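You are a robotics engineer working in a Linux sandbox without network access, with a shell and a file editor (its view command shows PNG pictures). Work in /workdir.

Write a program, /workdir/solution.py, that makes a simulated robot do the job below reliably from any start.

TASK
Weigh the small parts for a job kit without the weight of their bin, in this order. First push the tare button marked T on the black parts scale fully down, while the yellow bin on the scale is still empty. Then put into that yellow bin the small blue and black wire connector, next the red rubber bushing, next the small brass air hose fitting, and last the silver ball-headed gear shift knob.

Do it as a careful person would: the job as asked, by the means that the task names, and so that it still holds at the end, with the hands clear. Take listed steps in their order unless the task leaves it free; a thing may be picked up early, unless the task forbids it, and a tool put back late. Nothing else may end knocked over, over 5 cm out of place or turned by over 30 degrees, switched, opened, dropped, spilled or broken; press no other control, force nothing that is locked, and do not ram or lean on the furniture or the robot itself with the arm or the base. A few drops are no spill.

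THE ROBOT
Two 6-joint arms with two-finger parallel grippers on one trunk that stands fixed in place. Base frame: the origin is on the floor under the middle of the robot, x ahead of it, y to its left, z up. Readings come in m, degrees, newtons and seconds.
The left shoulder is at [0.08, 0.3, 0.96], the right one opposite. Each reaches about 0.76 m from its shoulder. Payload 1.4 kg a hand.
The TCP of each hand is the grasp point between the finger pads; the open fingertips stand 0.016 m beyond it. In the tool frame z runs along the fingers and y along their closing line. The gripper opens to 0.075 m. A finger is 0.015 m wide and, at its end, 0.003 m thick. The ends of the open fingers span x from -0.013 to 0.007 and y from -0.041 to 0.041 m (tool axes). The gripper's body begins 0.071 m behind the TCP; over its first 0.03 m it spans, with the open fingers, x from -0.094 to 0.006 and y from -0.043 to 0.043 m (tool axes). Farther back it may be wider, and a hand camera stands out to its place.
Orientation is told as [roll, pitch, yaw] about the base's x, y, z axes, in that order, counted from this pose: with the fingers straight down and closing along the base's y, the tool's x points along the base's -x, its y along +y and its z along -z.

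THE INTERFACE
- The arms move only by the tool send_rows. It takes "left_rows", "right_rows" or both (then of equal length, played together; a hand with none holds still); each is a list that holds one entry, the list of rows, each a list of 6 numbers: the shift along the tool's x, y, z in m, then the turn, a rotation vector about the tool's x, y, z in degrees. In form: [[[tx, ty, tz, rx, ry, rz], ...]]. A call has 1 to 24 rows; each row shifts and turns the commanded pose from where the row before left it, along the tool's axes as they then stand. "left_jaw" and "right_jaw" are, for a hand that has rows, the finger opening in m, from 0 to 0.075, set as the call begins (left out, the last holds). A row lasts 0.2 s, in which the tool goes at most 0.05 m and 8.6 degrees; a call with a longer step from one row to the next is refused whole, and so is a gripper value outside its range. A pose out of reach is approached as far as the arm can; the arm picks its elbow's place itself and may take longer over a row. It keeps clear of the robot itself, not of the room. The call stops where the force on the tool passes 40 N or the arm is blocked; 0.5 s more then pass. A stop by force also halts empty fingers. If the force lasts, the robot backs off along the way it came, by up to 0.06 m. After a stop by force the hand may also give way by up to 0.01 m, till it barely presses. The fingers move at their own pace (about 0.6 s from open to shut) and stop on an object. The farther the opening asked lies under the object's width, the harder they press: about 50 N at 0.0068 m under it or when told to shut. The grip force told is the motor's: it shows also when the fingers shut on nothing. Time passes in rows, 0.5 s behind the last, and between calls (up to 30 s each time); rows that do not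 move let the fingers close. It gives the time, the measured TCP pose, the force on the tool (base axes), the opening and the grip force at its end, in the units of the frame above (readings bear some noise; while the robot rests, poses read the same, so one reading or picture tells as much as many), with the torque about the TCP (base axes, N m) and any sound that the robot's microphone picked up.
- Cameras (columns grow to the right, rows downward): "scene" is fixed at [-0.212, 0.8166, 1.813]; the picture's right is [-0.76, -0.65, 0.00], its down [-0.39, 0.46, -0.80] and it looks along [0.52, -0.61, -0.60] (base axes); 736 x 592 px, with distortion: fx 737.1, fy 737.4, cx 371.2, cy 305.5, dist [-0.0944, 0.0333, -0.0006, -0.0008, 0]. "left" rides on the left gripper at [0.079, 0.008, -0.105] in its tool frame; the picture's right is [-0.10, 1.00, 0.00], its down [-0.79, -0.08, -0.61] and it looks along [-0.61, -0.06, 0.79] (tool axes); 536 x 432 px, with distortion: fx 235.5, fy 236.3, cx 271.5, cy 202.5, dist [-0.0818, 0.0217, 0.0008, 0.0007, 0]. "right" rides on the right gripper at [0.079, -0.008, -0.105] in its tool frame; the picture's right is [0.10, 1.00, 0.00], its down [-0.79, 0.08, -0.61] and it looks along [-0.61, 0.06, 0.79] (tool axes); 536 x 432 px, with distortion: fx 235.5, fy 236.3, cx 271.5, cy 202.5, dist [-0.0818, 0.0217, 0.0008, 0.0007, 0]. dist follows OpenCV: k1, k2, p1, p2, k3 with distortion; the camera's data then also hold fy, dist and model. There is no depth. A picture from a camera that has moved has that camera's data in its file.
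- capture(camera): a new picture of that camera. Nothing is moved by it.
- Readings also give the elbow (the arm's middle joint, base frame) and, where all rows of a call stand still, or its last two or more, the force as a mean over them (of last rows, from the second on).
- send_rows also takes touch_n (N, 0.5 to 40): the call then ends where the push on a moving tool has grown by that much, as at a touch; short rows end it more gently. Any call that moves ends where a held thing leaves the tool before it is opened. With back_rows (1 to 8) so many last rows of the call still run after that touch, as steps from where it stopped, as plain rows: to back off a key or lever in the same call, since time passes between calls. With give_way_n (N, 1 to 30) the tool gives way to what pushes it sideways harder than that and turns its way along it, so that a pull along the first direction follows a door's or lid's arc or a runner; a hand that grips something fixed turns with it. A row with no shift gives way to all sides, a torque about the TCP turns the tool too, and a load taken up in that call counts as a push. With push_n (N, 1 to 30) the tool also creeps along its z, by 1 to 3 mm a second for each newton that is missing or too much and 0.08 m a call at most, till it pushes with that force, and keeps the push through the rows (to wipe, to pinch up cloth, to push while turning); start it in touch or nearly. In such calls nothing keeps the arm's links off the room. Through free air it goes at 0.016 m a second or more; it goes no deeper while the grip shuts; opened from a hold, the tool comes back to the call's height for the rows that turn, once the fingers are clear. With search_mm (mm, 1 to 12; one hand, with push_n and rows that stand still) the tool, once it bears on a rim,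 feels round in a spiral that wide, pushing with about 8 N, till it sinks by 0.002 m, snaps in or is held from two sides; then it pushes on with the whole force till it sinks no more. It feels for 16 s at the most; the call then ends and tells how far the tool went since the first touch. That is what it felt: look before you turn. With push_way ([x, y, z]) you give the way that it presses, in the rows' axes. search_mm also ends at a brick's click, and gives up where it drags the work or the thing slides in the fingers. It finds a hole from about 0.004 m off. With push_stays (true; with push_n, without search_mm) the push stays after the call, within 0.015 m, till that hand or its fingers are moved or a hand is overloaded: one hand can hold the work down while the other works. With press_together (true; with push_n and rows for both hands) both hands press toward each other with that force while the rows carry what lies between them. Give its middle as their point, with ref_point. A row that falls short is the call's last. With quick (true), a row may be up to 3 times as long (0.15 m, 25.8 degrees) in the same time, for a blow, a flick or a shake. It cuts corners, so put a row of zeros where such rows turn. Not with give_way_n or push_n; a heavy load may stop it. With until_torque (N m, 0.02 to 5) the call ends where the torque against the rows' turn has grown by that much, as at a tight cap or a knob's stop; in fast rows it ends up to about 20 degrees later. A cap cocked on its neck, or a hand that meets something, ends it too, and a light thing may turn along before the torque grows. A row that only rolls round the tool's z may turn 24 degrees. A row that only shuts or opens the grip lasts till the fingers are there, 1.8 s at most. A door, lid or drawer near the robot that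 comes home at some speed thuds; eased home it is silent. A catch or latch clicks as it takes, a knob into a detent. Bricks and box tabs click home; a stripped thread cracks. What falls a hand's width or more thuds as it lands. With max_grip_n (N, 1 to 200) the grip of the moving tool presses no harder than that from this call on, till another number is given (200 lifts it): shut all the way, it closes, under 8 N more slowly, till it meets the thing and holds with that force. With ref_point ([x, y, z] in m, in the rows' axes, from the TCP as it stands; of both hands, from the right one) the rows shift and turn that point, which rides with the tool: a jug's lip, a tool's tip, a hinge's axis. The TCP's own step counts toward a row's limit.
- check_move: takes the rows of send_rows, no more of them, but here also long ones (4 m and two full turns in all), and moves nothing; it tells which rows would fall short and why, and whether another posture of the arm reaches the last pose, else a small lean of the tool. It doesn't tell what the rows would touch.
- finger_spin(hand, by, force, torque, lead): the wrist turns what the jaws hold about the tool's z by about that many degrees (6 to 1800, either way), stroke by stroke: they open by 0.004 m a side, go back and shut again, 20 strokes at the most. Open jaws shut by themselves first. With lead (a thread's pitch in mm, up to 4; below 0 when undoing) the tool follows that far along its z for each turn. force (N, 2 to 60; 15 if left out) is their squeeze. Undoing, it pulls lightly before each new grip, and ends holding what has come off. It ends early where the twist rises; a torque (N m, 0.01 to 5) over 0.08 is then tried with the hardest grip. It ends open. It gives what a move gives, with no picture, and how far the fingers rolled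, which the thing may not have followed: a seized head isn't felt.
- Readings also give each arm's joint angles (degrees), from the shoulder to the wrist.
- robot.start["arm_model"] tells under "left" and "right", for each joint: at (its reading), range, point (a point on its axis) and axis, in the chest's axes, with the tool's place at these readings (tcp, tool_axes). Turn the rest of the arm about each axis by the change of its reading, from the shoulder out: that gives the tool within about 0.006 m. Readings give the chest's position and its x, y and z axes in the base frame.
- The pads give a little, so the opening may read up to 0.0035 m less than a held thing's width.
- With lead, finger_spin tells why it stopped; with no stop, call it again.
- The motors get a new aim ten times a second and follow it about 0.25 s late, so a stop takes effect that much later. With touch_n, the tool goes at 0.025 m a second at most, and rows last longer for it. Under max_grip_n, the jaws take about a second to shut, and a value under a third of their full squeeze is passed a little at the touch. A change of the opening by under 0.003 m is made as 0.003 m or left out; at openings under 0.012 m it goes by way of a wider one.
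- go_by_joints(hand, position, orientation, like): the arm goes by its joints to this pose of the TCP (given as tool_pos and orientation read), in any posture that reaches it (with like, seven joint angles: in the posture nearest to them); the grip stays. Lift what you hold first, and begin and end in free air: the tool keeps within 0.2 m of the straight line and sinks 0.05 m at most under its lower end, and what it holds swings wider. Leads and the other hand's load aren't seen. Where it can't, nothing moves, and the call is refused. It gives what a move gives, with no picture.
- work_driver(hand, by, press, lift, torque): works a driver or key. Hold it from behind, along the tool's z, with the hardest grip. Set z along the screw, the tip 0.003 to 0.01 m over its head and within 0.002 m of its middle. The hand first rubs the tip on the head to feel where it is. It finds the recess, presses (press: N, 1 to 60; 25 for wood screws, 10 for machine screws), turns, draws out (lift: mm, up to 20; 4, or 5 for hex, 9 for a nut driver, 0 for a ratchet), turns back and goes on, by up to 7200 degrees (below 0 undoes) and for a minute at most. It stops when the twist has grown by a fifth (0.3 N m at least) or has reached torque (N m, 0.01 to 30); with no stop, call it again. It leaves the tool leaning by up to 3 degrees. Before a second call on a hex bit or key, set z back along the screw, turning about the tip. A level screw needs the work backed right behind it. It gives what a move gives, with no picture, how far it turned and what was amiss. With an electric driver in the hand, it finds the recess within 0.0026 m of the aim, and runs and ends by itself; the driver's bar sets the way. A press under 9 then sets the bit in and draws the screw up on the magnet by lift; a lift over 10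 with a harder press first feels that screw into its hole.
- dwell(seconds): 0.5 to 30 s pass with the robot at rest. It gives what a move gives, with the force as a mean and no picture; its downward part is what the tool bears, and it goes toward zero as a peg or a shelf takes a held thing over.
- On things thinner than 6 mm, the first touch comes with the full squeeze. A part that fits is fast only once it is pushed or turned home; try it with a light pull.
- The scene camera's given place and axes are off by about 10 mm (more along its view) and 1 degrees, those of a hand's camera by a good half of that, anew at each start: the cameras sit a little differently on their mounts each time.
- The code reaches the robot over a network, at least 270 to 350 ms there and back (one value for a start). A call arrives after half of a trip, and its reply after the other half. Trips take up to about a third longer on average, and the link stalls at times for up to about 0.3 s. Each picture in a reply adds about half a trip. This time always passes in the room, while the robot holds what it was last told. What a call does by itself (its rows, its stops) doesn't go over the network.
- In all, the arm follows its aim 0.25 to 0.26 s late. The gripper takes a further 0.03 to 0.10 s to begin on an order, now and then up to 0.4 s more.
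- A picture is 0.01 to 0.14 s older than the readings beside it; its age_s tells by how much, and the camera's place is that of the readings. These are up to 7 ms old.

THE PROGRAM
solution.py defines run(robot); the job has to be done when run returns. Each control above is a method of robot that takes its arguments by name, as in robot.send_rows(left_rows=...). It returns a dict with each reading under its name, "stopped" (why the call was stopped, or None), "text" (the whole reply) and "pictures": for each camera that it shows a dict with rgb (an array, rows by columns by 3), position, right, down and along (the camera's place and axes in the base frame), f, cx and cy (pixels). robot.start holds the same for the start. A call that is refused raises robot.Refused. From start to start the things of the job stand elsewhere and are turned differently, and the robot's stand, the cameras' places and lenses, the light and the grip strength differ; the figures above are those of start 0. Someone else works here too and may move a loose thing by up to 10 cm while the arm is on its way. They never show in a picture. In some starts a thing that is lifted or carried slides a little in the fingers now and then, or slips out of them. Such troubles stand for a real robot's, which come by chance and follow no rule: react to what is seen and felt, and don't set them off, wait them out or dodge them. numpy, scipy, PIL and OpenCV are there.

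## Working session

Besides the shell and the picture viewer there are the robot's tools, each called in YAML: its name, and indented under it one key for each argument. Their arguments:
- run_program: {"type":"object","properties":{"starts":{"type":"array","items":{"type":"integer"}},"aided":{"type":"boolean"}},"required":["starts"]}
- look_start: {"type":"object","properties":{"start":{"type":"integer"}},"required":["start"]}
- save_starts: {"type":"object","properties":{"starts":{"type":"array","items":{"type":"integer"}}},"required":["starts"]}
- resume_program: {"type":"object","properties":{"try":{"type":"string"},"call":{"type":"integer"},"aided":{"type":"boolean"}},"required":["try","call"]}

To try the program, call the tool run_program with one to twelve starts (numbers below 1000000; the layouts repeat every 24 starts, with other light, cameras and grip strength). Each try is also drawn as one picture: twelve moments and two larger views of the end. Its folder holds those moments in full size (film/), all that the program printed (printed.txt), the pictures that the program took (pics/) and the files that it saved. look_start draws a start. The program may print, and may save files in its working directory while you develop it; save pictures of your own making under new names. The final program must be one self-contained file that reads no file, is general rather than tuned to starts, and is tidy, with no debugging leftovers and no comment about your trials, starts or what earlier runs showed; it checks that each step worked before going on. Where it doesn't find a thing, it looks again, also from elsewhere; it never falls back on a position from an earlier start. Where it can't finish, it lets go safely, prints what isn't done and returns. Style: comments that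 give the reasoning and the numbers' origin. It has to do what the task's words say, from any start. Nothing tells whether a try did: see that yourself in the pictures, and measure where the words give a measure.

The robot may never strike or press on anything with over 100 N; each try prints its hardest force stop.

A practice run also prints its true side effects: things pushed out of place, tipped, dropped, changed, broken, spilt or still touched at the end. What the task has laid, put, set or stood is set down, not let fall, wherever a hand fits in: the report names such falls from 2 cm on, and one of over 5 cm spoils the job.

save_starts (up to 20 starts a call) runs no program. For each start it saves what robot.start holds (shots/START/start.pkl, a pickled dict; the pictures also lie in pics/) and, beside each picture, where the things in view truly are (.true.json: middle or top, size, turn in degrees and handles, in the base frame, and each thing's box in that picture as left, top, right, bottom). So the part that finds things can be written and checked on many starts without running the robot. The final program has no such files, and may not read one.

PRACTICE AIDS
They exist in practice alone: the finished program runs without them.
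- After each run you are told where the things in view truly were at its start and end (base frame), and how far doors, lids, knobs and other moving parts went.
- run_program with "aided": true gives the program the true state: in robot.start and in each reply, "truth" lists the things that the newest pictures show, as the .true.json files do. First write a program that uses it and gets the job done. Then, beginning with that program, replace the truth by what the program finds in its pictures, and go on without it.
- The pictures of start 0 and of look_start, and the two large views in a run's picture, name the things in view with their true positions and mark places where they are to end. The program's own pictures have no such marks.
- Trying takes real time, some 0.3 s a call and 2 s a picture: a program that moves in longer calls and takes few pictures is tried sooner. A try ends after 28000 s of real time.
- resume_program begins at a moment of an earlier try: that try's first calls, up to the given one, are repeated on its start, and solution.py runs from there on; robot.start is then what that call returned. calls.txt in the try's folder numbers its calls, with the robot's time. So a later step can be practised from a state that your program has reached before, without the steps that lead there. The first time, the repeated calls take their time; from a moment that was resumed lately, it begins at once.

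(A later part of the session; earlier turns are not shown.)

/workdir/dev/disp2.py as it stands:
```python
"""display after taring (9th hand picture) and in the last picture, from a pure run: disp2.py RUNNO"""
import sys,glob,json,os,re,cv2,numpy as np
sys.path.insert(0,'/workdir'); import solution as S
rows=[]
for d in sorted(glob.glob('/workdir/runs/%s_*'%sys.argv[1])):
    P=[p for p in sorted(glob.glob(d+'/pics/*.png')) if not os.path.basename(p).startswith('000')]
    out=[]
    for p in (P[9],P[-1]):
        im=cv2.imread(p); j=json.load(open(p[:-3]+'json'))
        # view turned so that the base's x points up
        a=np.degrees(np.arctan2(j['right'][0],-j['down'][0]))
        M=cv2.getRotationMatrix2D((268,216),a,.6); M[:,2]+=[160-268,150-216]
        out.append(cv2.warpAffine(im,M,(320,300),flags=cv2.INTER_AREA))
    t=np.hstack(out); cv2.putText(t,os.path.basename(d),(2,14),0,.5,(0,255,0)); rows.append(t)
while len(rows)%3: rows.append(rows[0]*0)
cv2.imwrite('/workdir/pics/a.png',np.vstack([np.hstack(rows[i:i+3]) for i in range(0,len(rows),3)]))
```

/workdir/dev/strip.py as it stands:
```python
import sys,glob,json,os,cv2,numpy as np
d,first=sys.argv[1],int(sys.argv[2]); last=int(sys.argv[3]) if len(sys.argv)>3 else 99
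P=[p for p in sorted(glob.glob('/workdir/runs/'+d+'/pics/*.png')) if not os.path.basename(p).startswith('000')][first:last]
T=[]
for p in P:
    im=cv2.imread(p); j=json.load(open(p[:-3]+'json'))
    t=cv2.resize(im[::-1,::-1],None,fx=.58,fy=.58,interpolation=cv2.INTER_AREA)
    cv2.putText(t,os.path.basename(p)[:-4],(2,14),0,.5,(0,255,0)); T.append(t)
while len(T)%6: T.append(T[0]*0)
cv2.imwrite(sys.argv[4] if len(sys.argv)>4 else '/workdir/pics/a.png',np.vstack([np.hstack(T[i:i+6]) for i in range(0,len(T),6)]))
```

```bash
cd /workdir; for d in runs/039_*; do echo "$d: printed $(wc -c < $d/printed.txt) pics $(ls $d/pics/*.png | wc -l)"; done; python3 dev/disp2.py 039; python3 dev/strip.py 039_start600305 10 99 pics/b.png; python3 dev/strip.py 039_start565962 10 99 pics/c.png; python3 dev/strip.py 039_start698792 10 99 pics/d.png
```

```text
runs/039_start128172: printed 0 pics 40
runs/039_start183753: printed 0 pics 33
runs/039_start291540: printed 0 pics 37
runs/039_start565962: printed 0 pics 43
runs/039_start600305: printed 0 pics 46
runs/039_start613706: printed 0 pics 34
runs/039_start686354: printed 0 pics 38
runs/039_start698792: printed 0 pics 39
runs/039_start752778: printed 0 pics 37
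runs/039_start92696: printed 0 pics 33
runs/039_start952961: printed 0 pics 37
runs/039_start980361: printed 0 pics 33
```

View /workdir/pics/a.png

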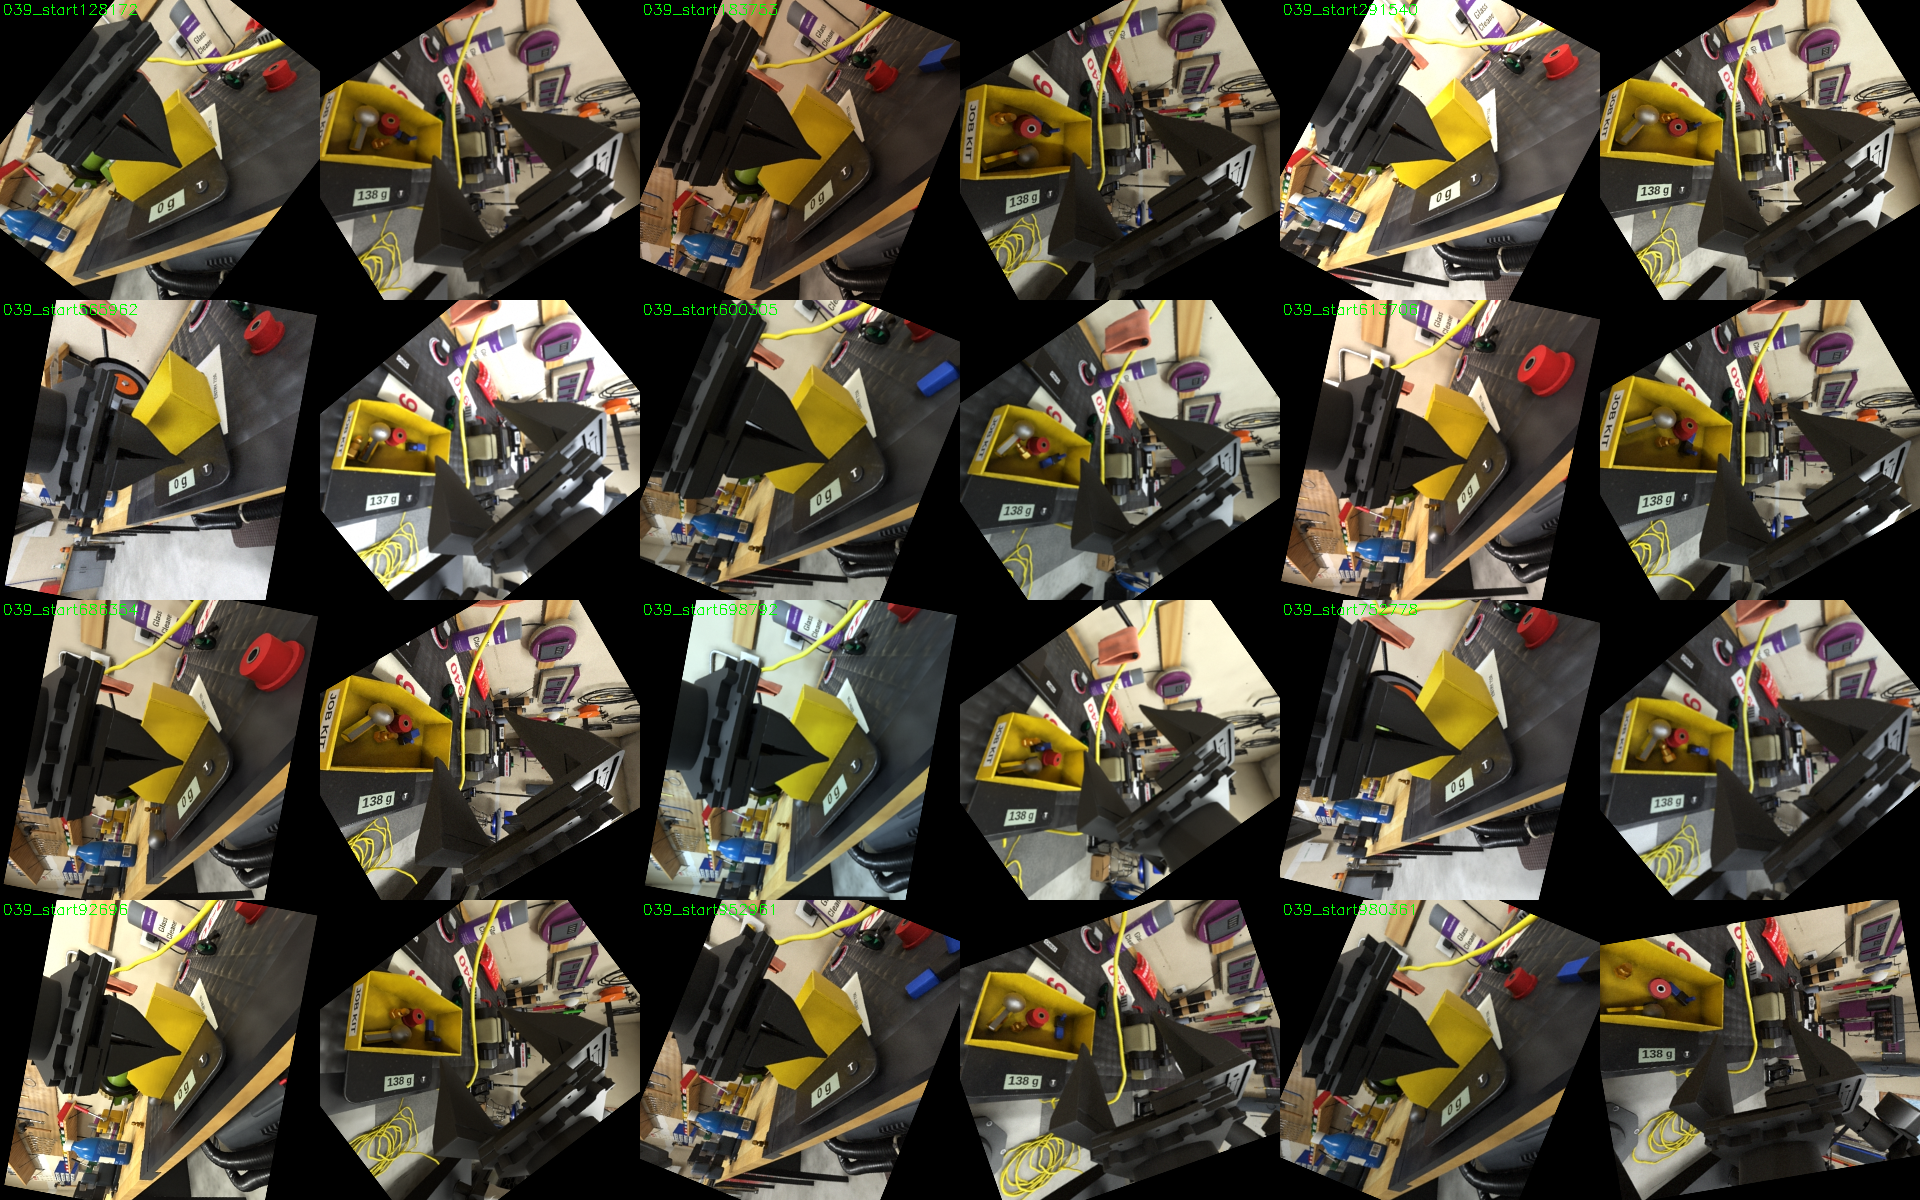

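View /workdir/pics/b.png

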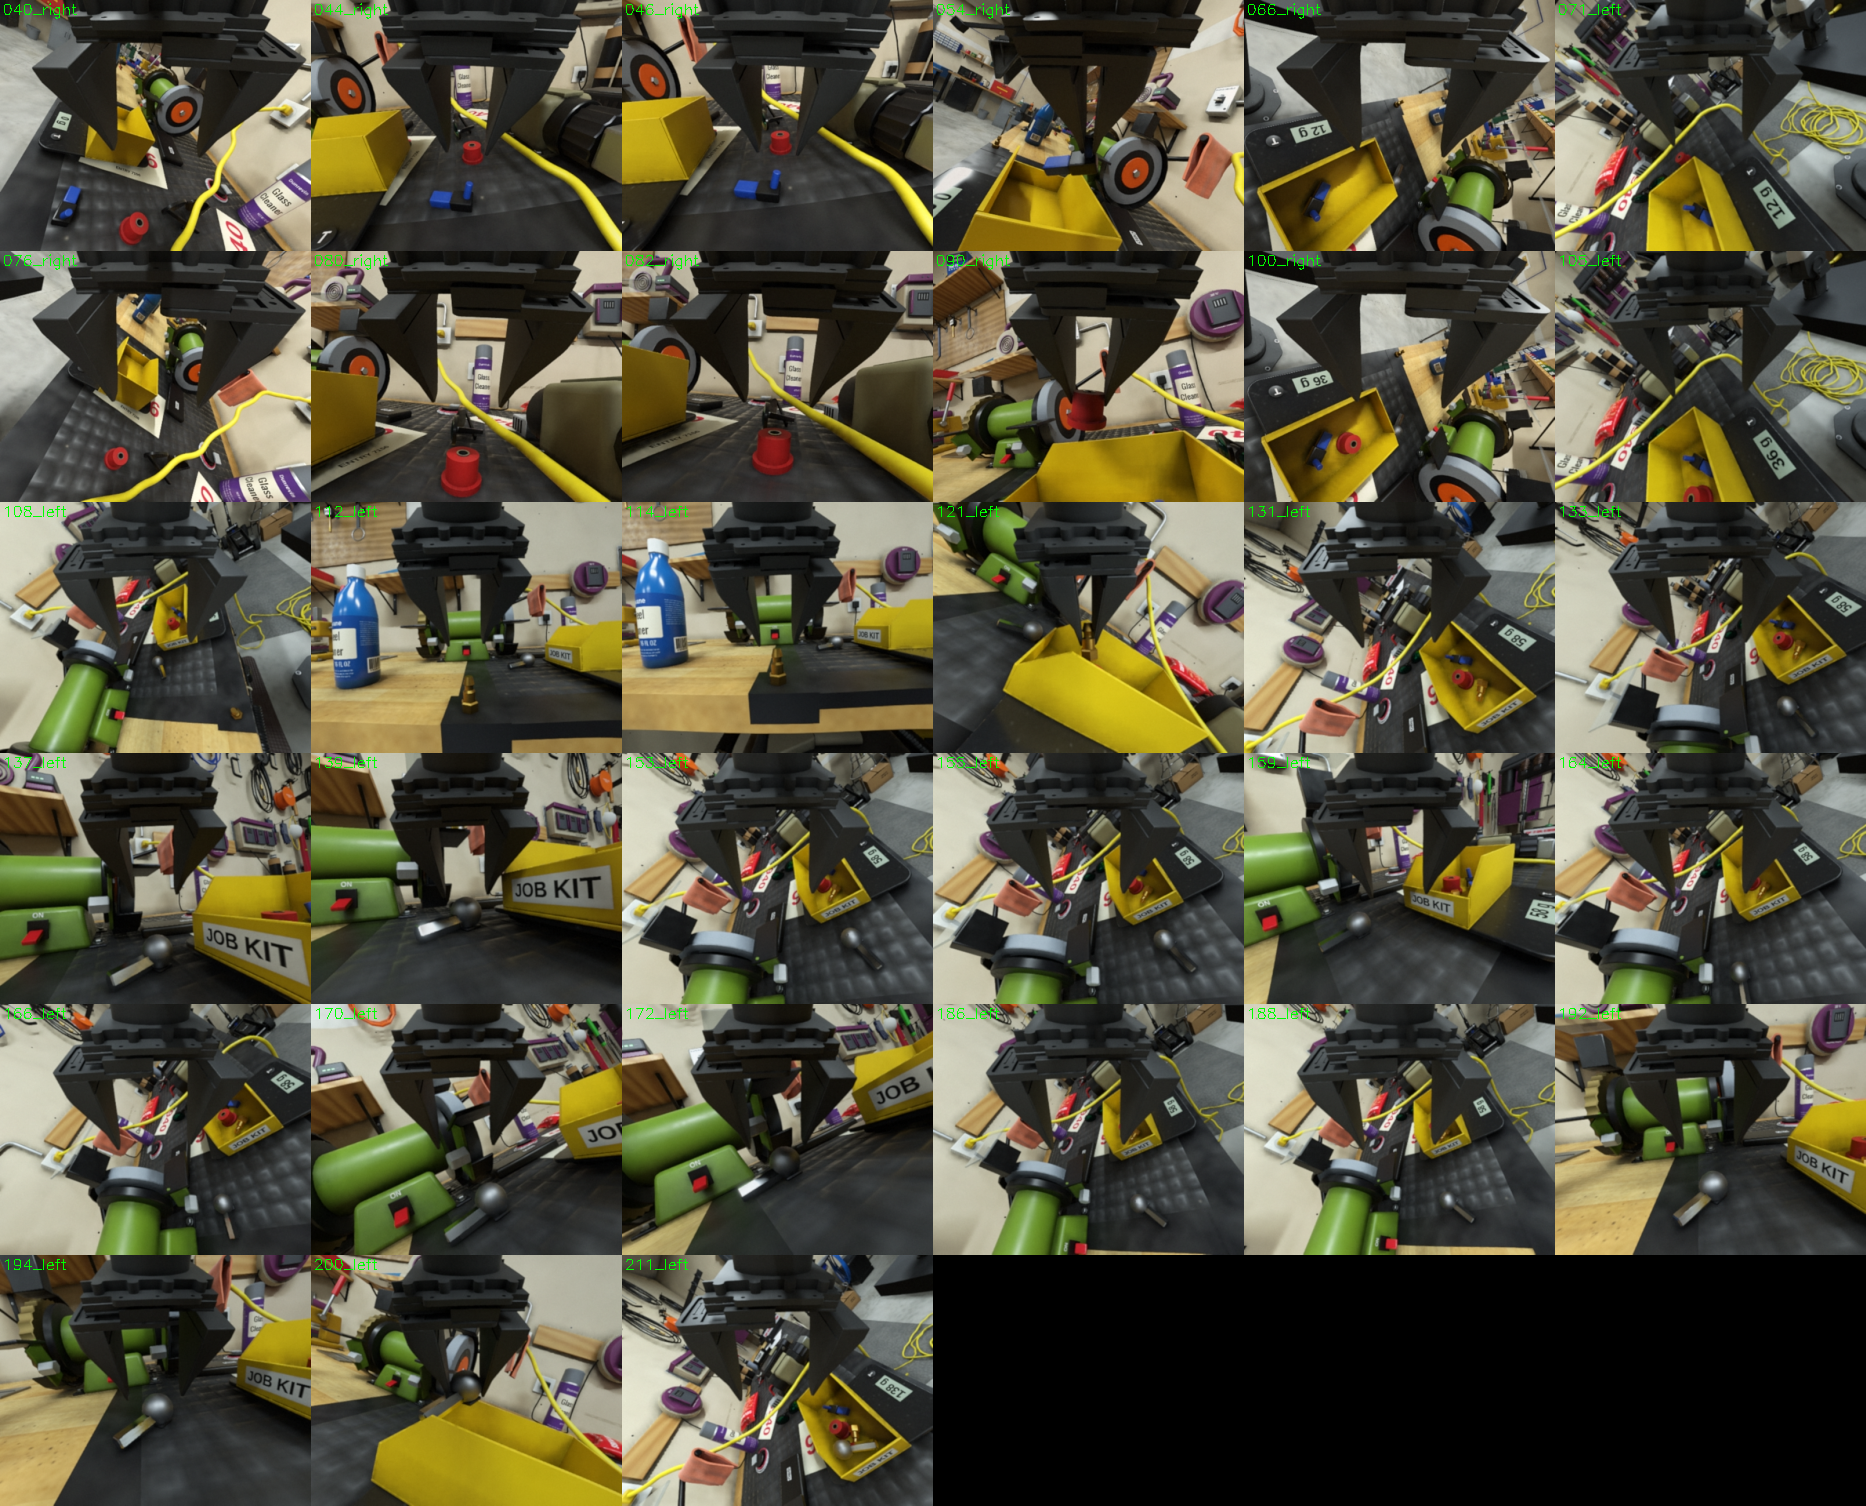

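View /workdir/pics/c.png

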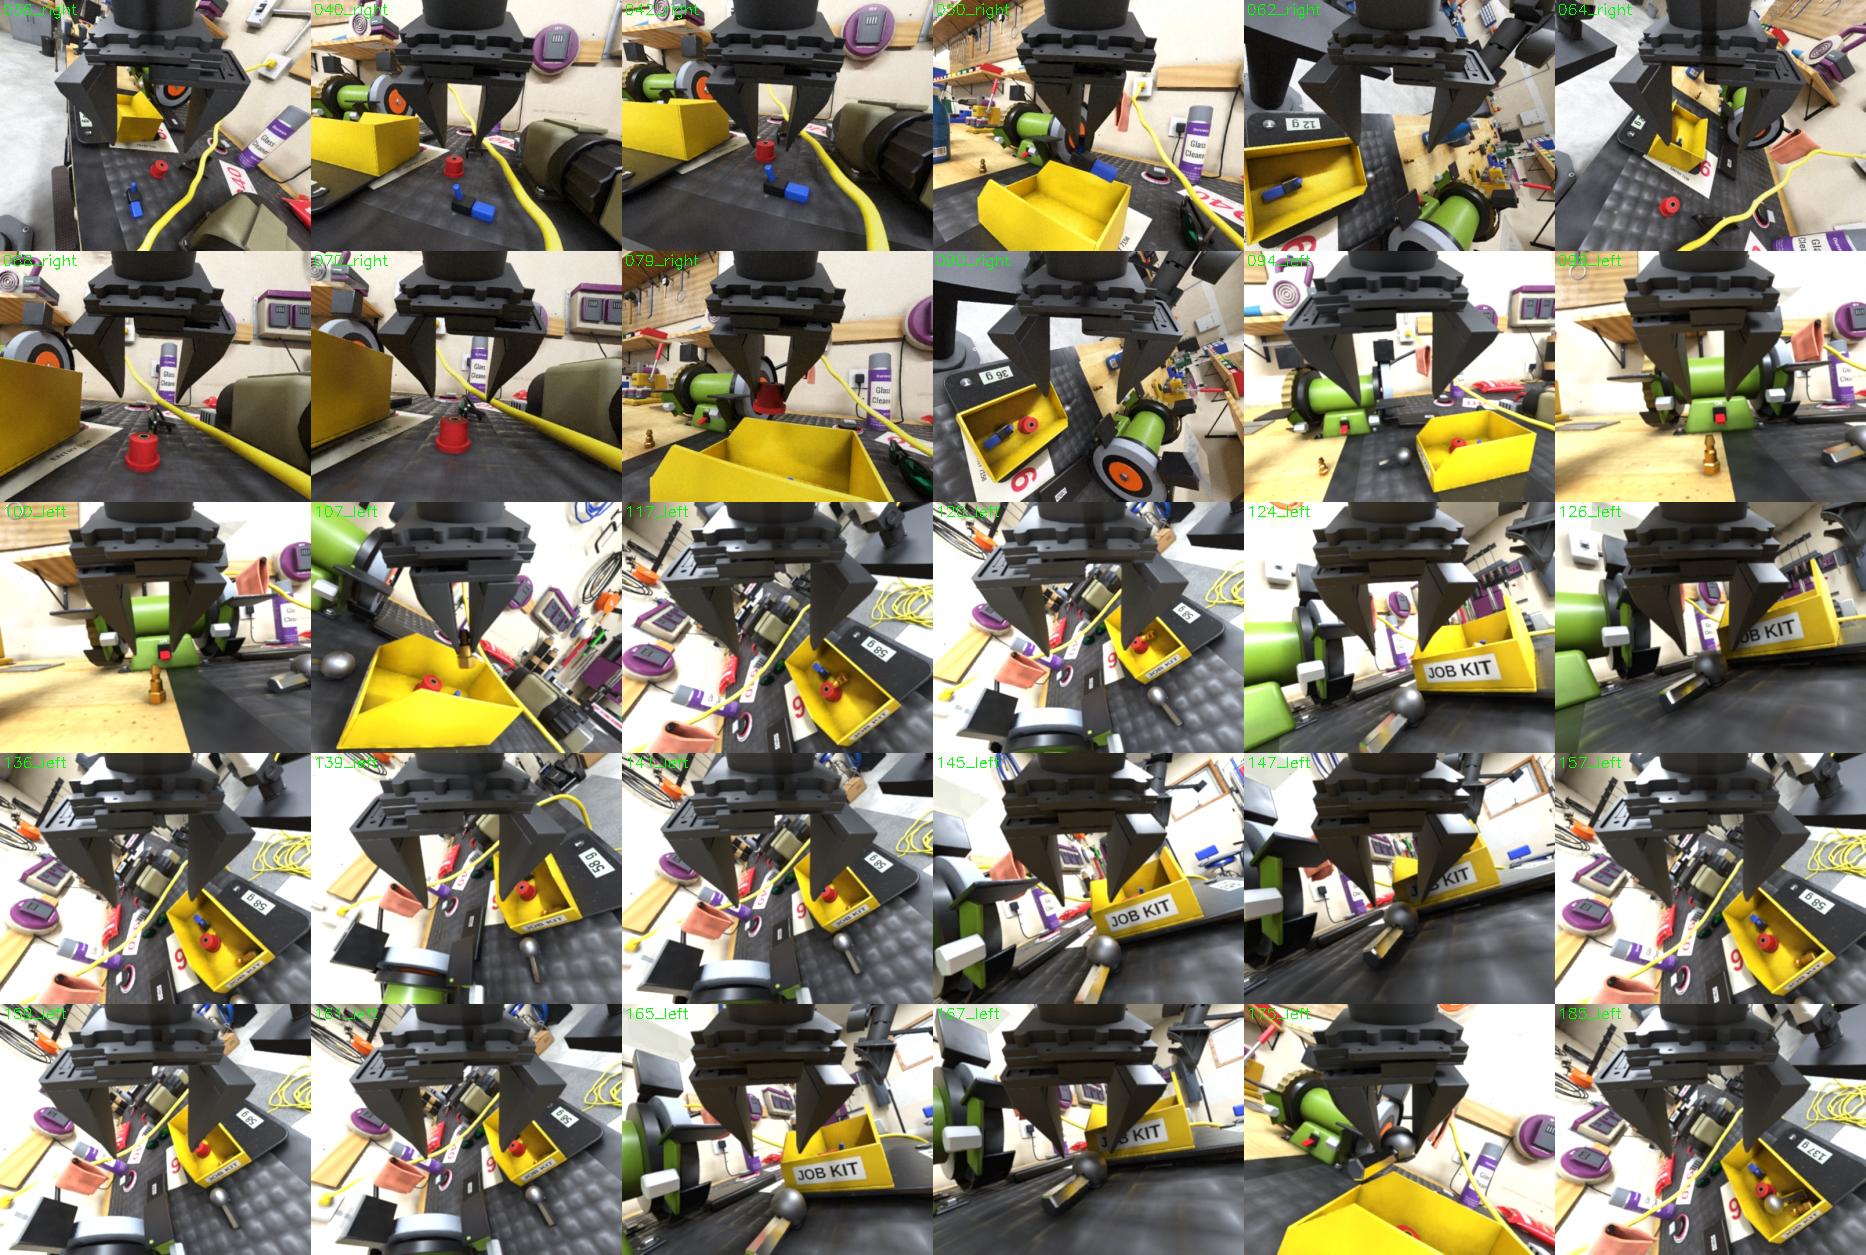

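View /workdir/pics/d.png

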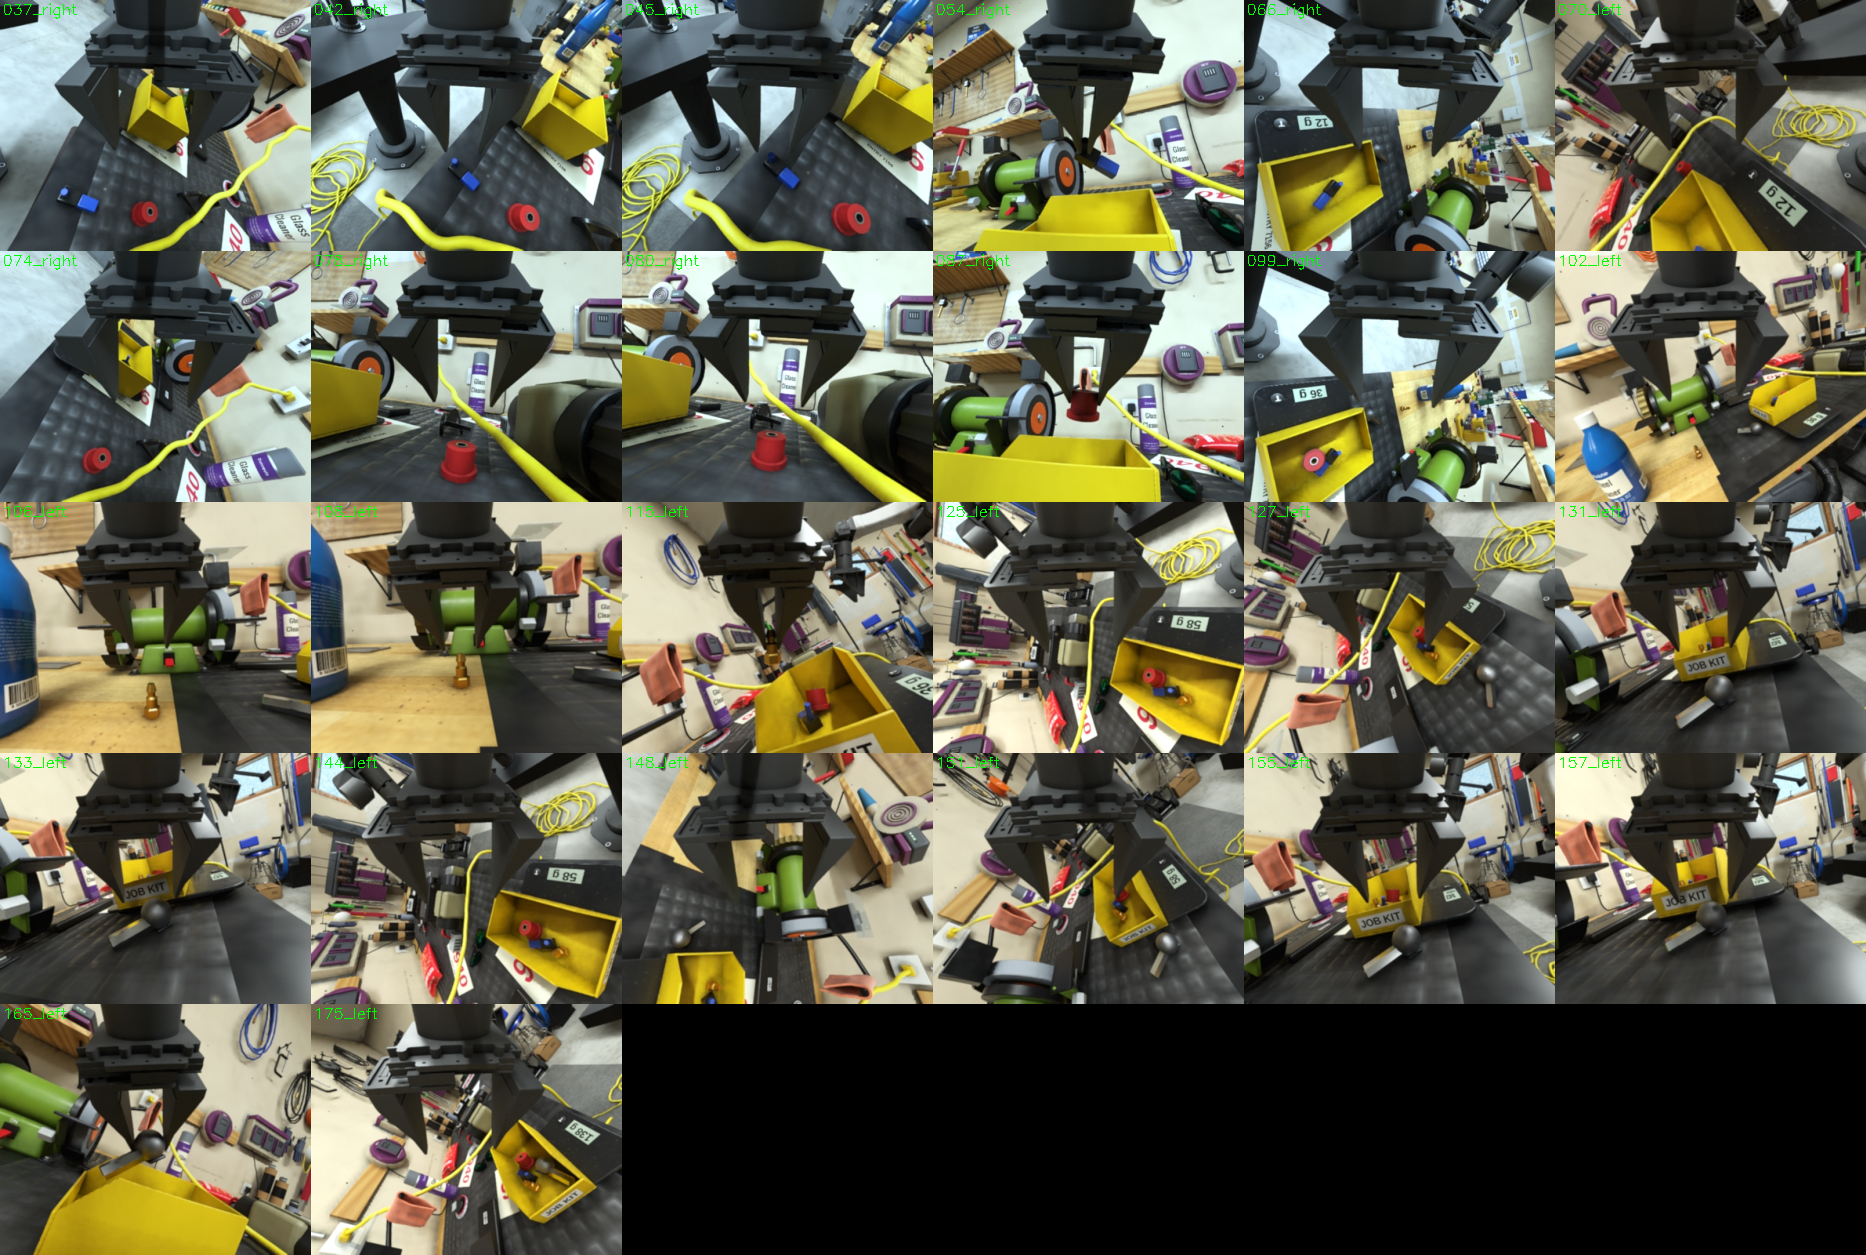

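```bash
cd /workdir; for s in 686354 128172 752778 291540 952961 613706 565962 698792; do echo $s: $(ls runs/039_start$s/pics/*.png | grep -v "/000_" | xargs -n1 basename | sed 's/_left.png/L/;s/_right.png/R/' | tail -n +11 | tr '\n' ' '); done; python3 dev/strip.py 039_start686354 16 99 pics/a.png; python3 dev/strip.py 039_start128172 19 99 pics/b.png; python3 dev/strip.py 039_start752778 22 99 pics/c.png;  python3 dev/strip.py 039_start291540 22 99 pics/d.png;  python3 dev/strip.py 039_start952961 22 99 pics/e.png; python3 - <<'E'
import cv2,numpy as np
a=[cv2.imread('/workdir/pics/%s.png'%n) for n in 'abcde']
cv2.imwrite('/workdir/pics/a.png',np.vstack(a[:2])); cv2.imwrite('/workdir/pics/b.png',np.vstack(a[2:]))
f=cv2.imread('/workdir/runs/039_start565962/film.png'); cv2.imwrite('/workdir/pics/c.png',f[600:])
E
```

```text
686354: 037R 041R 043R 061R 063R 067R 069R 077R 089R 093L 097R 102L 104L 113L 123L 125L 129L 131L 138L 148L 150L 154L 156L 163L 172L
128172: 035R 039R 041R 050R 061R 063R 067R 069R 077R 089R 094L 099L 101L 109L 119L 122L 126L 128L 134L 138L 140L 154L 156L 160L 162L 169L 179L
752778: 036R 040R 042R 050R 062R 064R 068R 070R 079R 089R 094L 098L 100L 107L 117L 120L 124L 126L 140L 143L 147L 149L 157L 168L
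291540: 035R 039R 041R 049R 061R 063R 067R 069R 077R 087R 093L 098L 100L 108L 118L 121L 125L 127L 141L 144L 147L 150L 156L 166L
952961: 040R 044R 046R 054R 065R 068R 072R 074R 082R 094R 098L 102L 104L 111L 122L 125L 129L 131L 145L 149L 153L 155L 163L 174L
613706: 037R 041R 043R 053R 066R 070L 074R 079L 081L 090L 101L 103L 107L 109L 116L 126L 128L 132L 134L 141L 151L
565962: 036R 040R 042R 050R 062R 064R 068R 070R 079R 090R 094L 098L 100L 107L 117L 120L 124L 126L 136L 139L 141L 145L 147L 157L 159L 161L 165L 167L 175L 185L
698792: 037R 042R 045R 054R 066R 070L 074R 078R 080R 087R 099R 102L 106L 108L 115L 125L 127L 131L 133L 144L 148L 151L 155L 157L 165L 175L
```

View /workdir/pics/a.png

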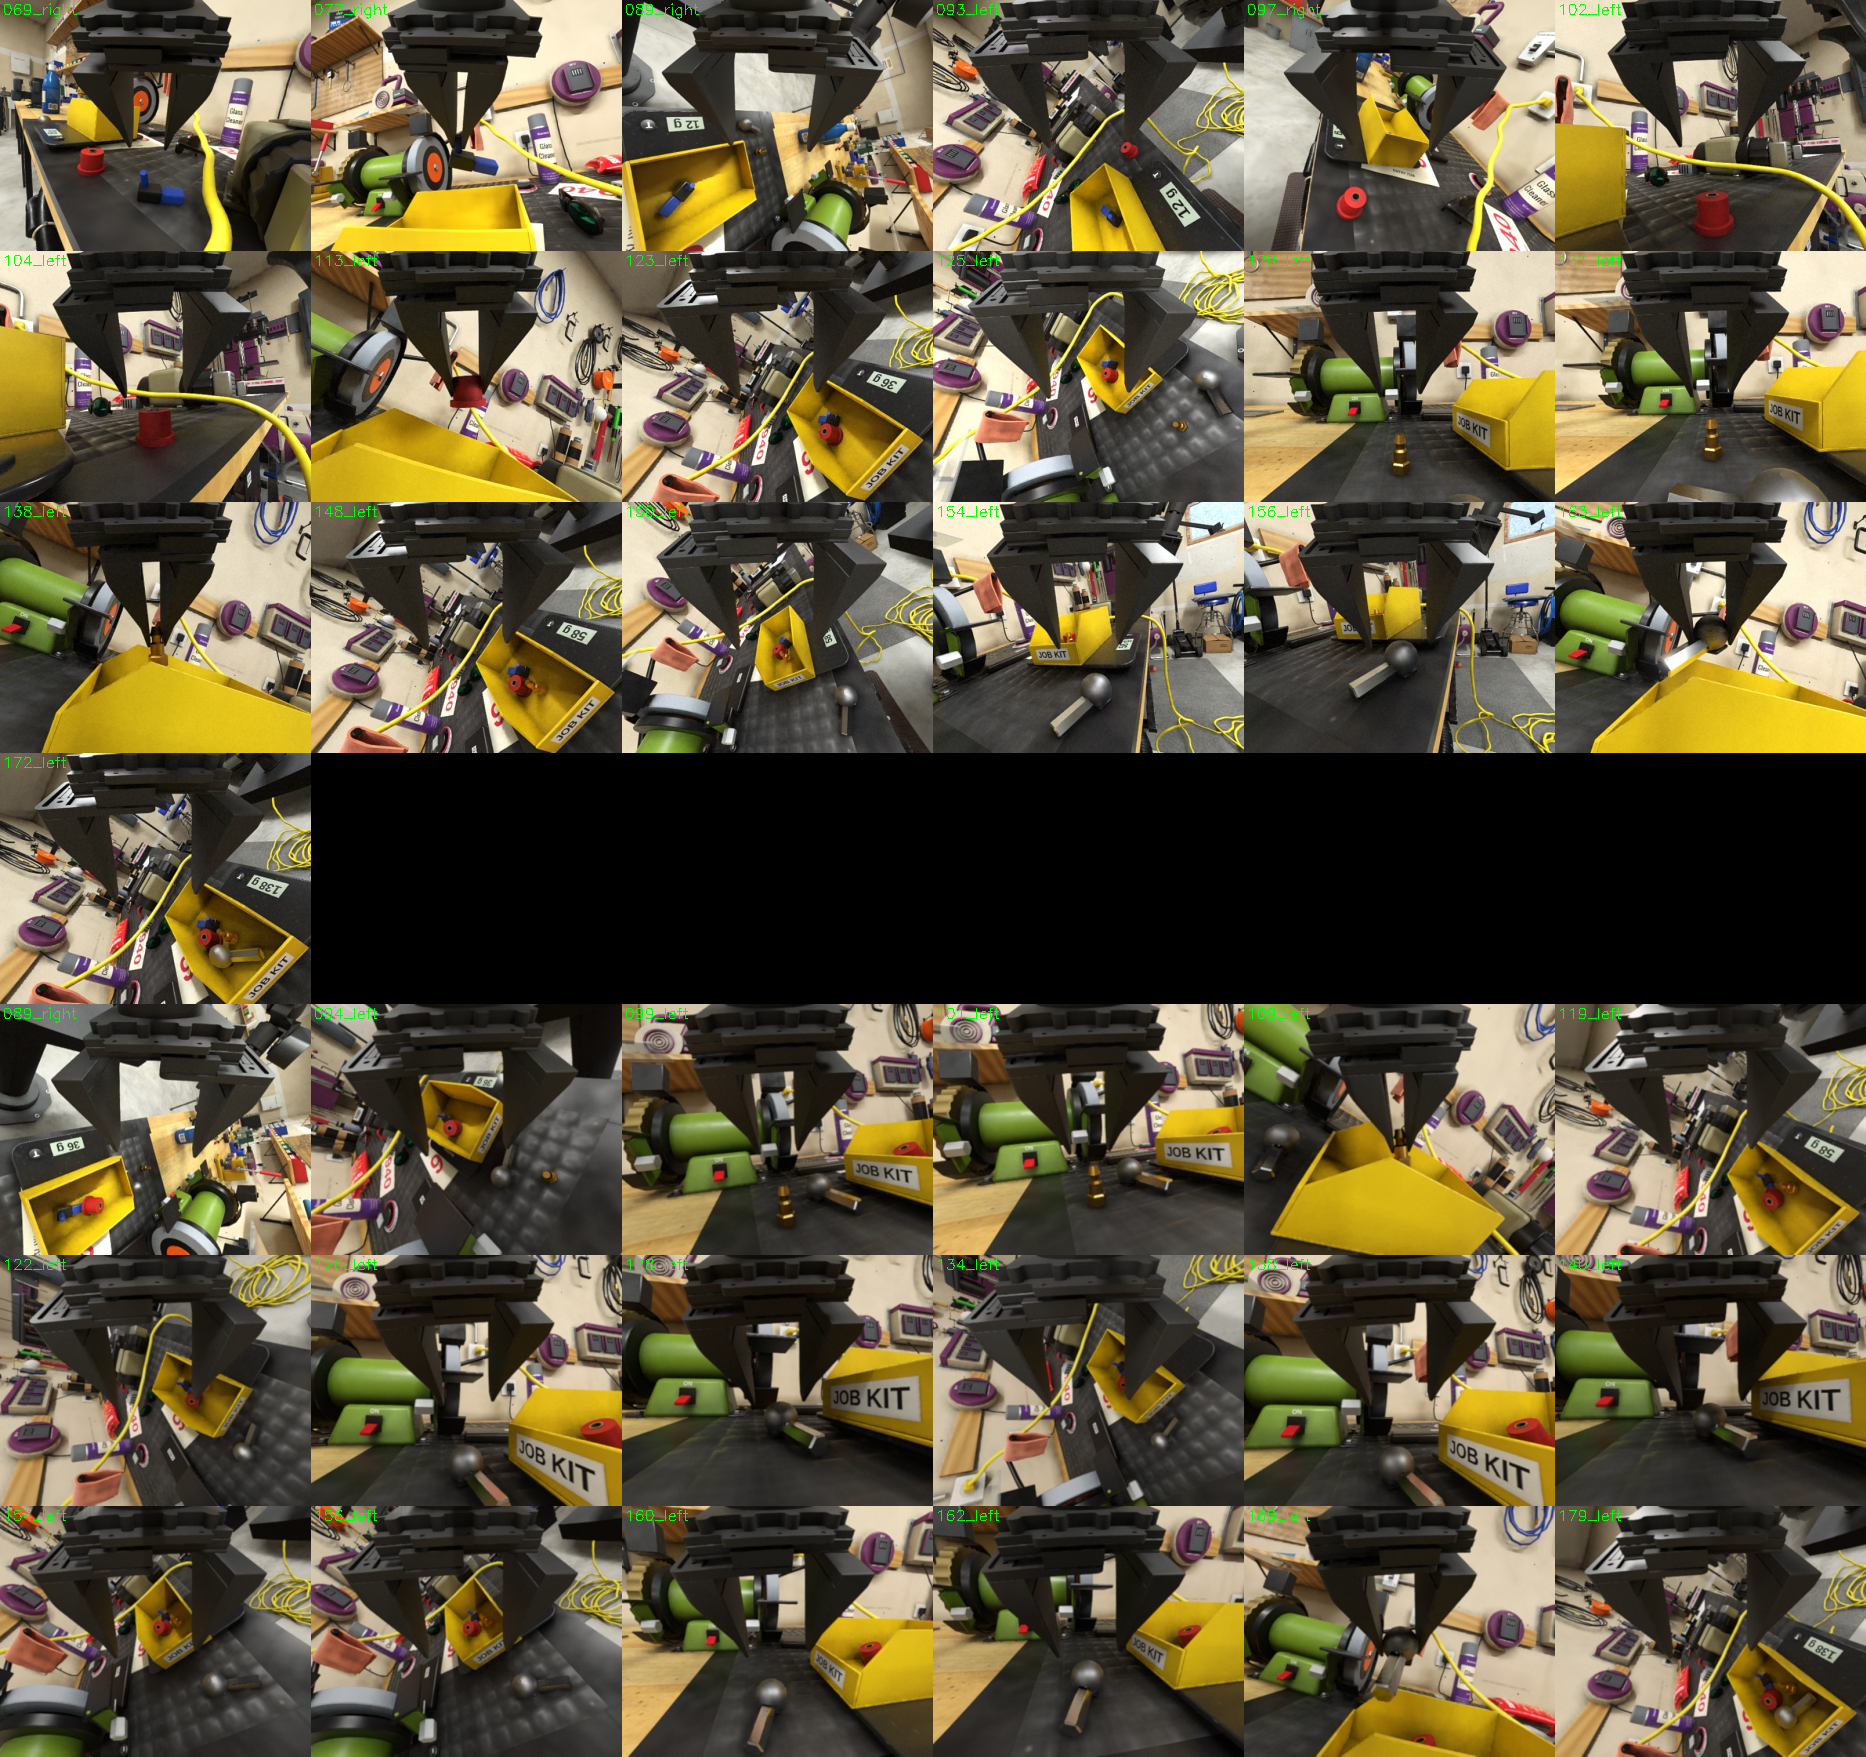

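View /workdir/pics/b.png

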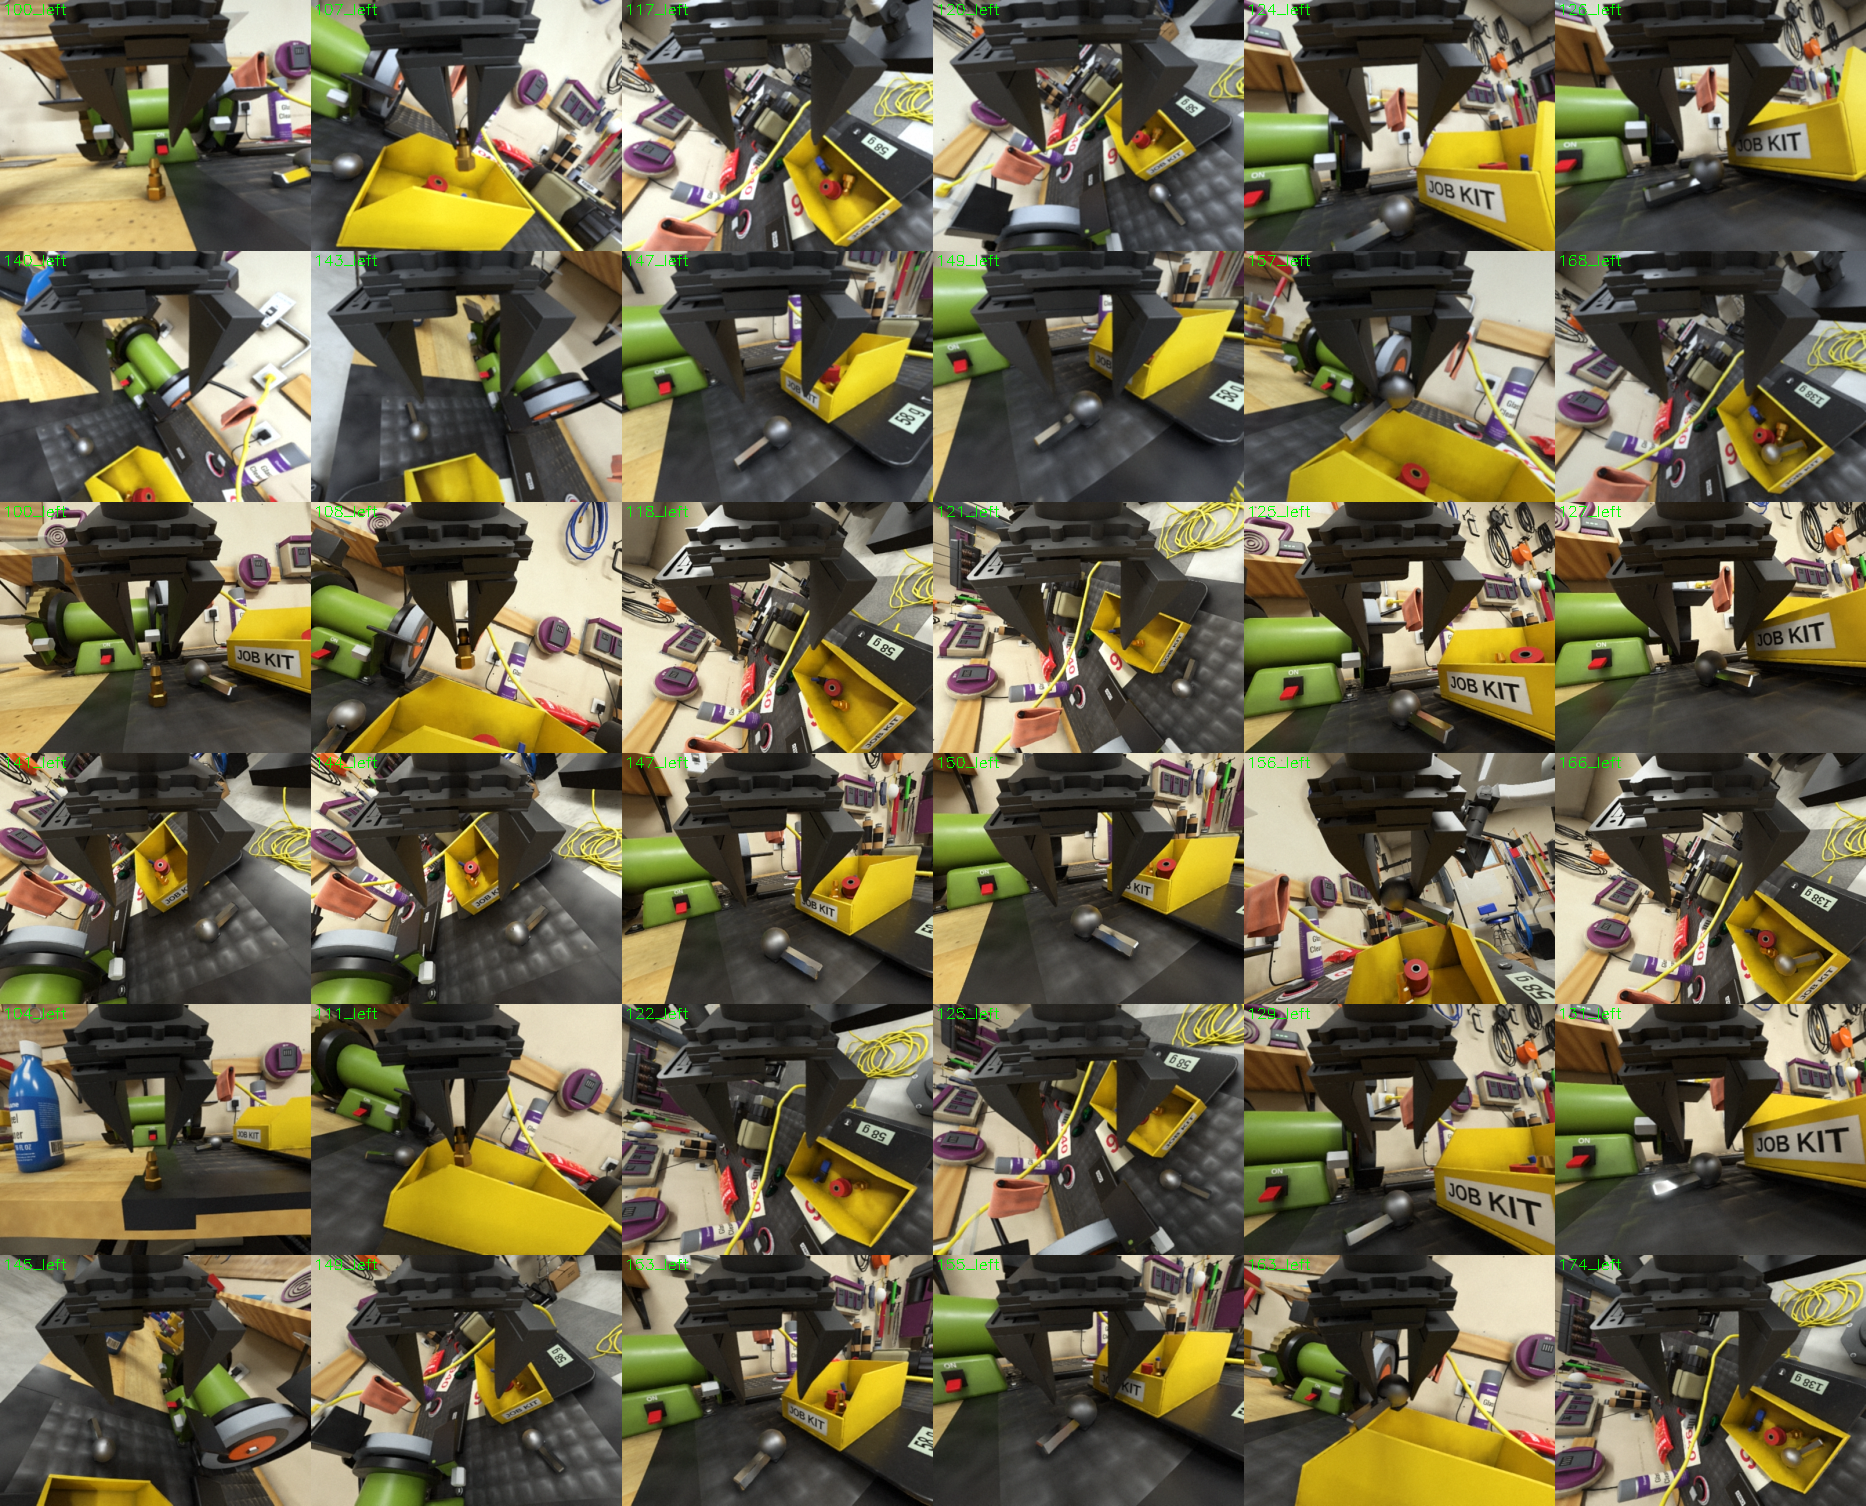

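View /workdir/pics/c.png

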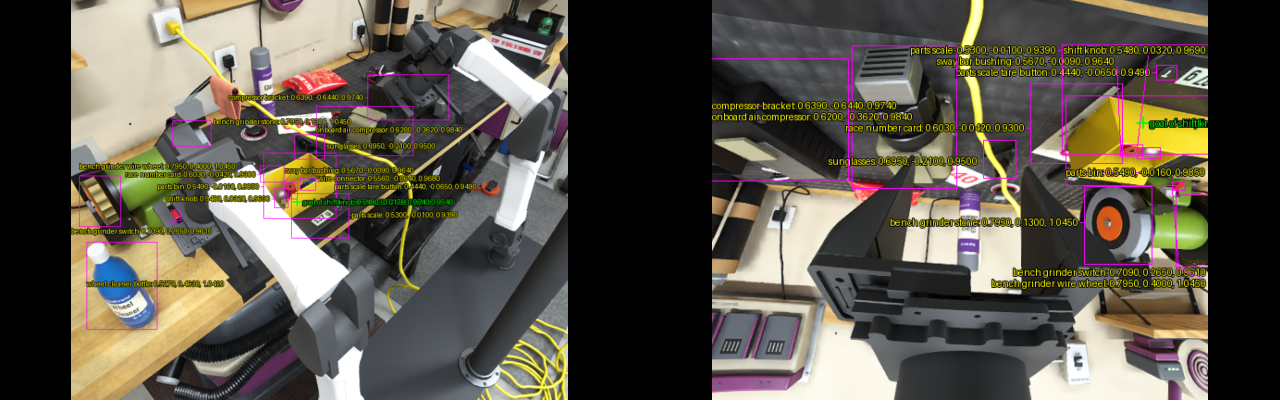

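```bash
cd /workdir; cp solution.py final_9d4b945d.py; cp -r src src_final1; cat src/[0-9]*.py dev/spy.py > solution.py
```

```text
(no output)
```

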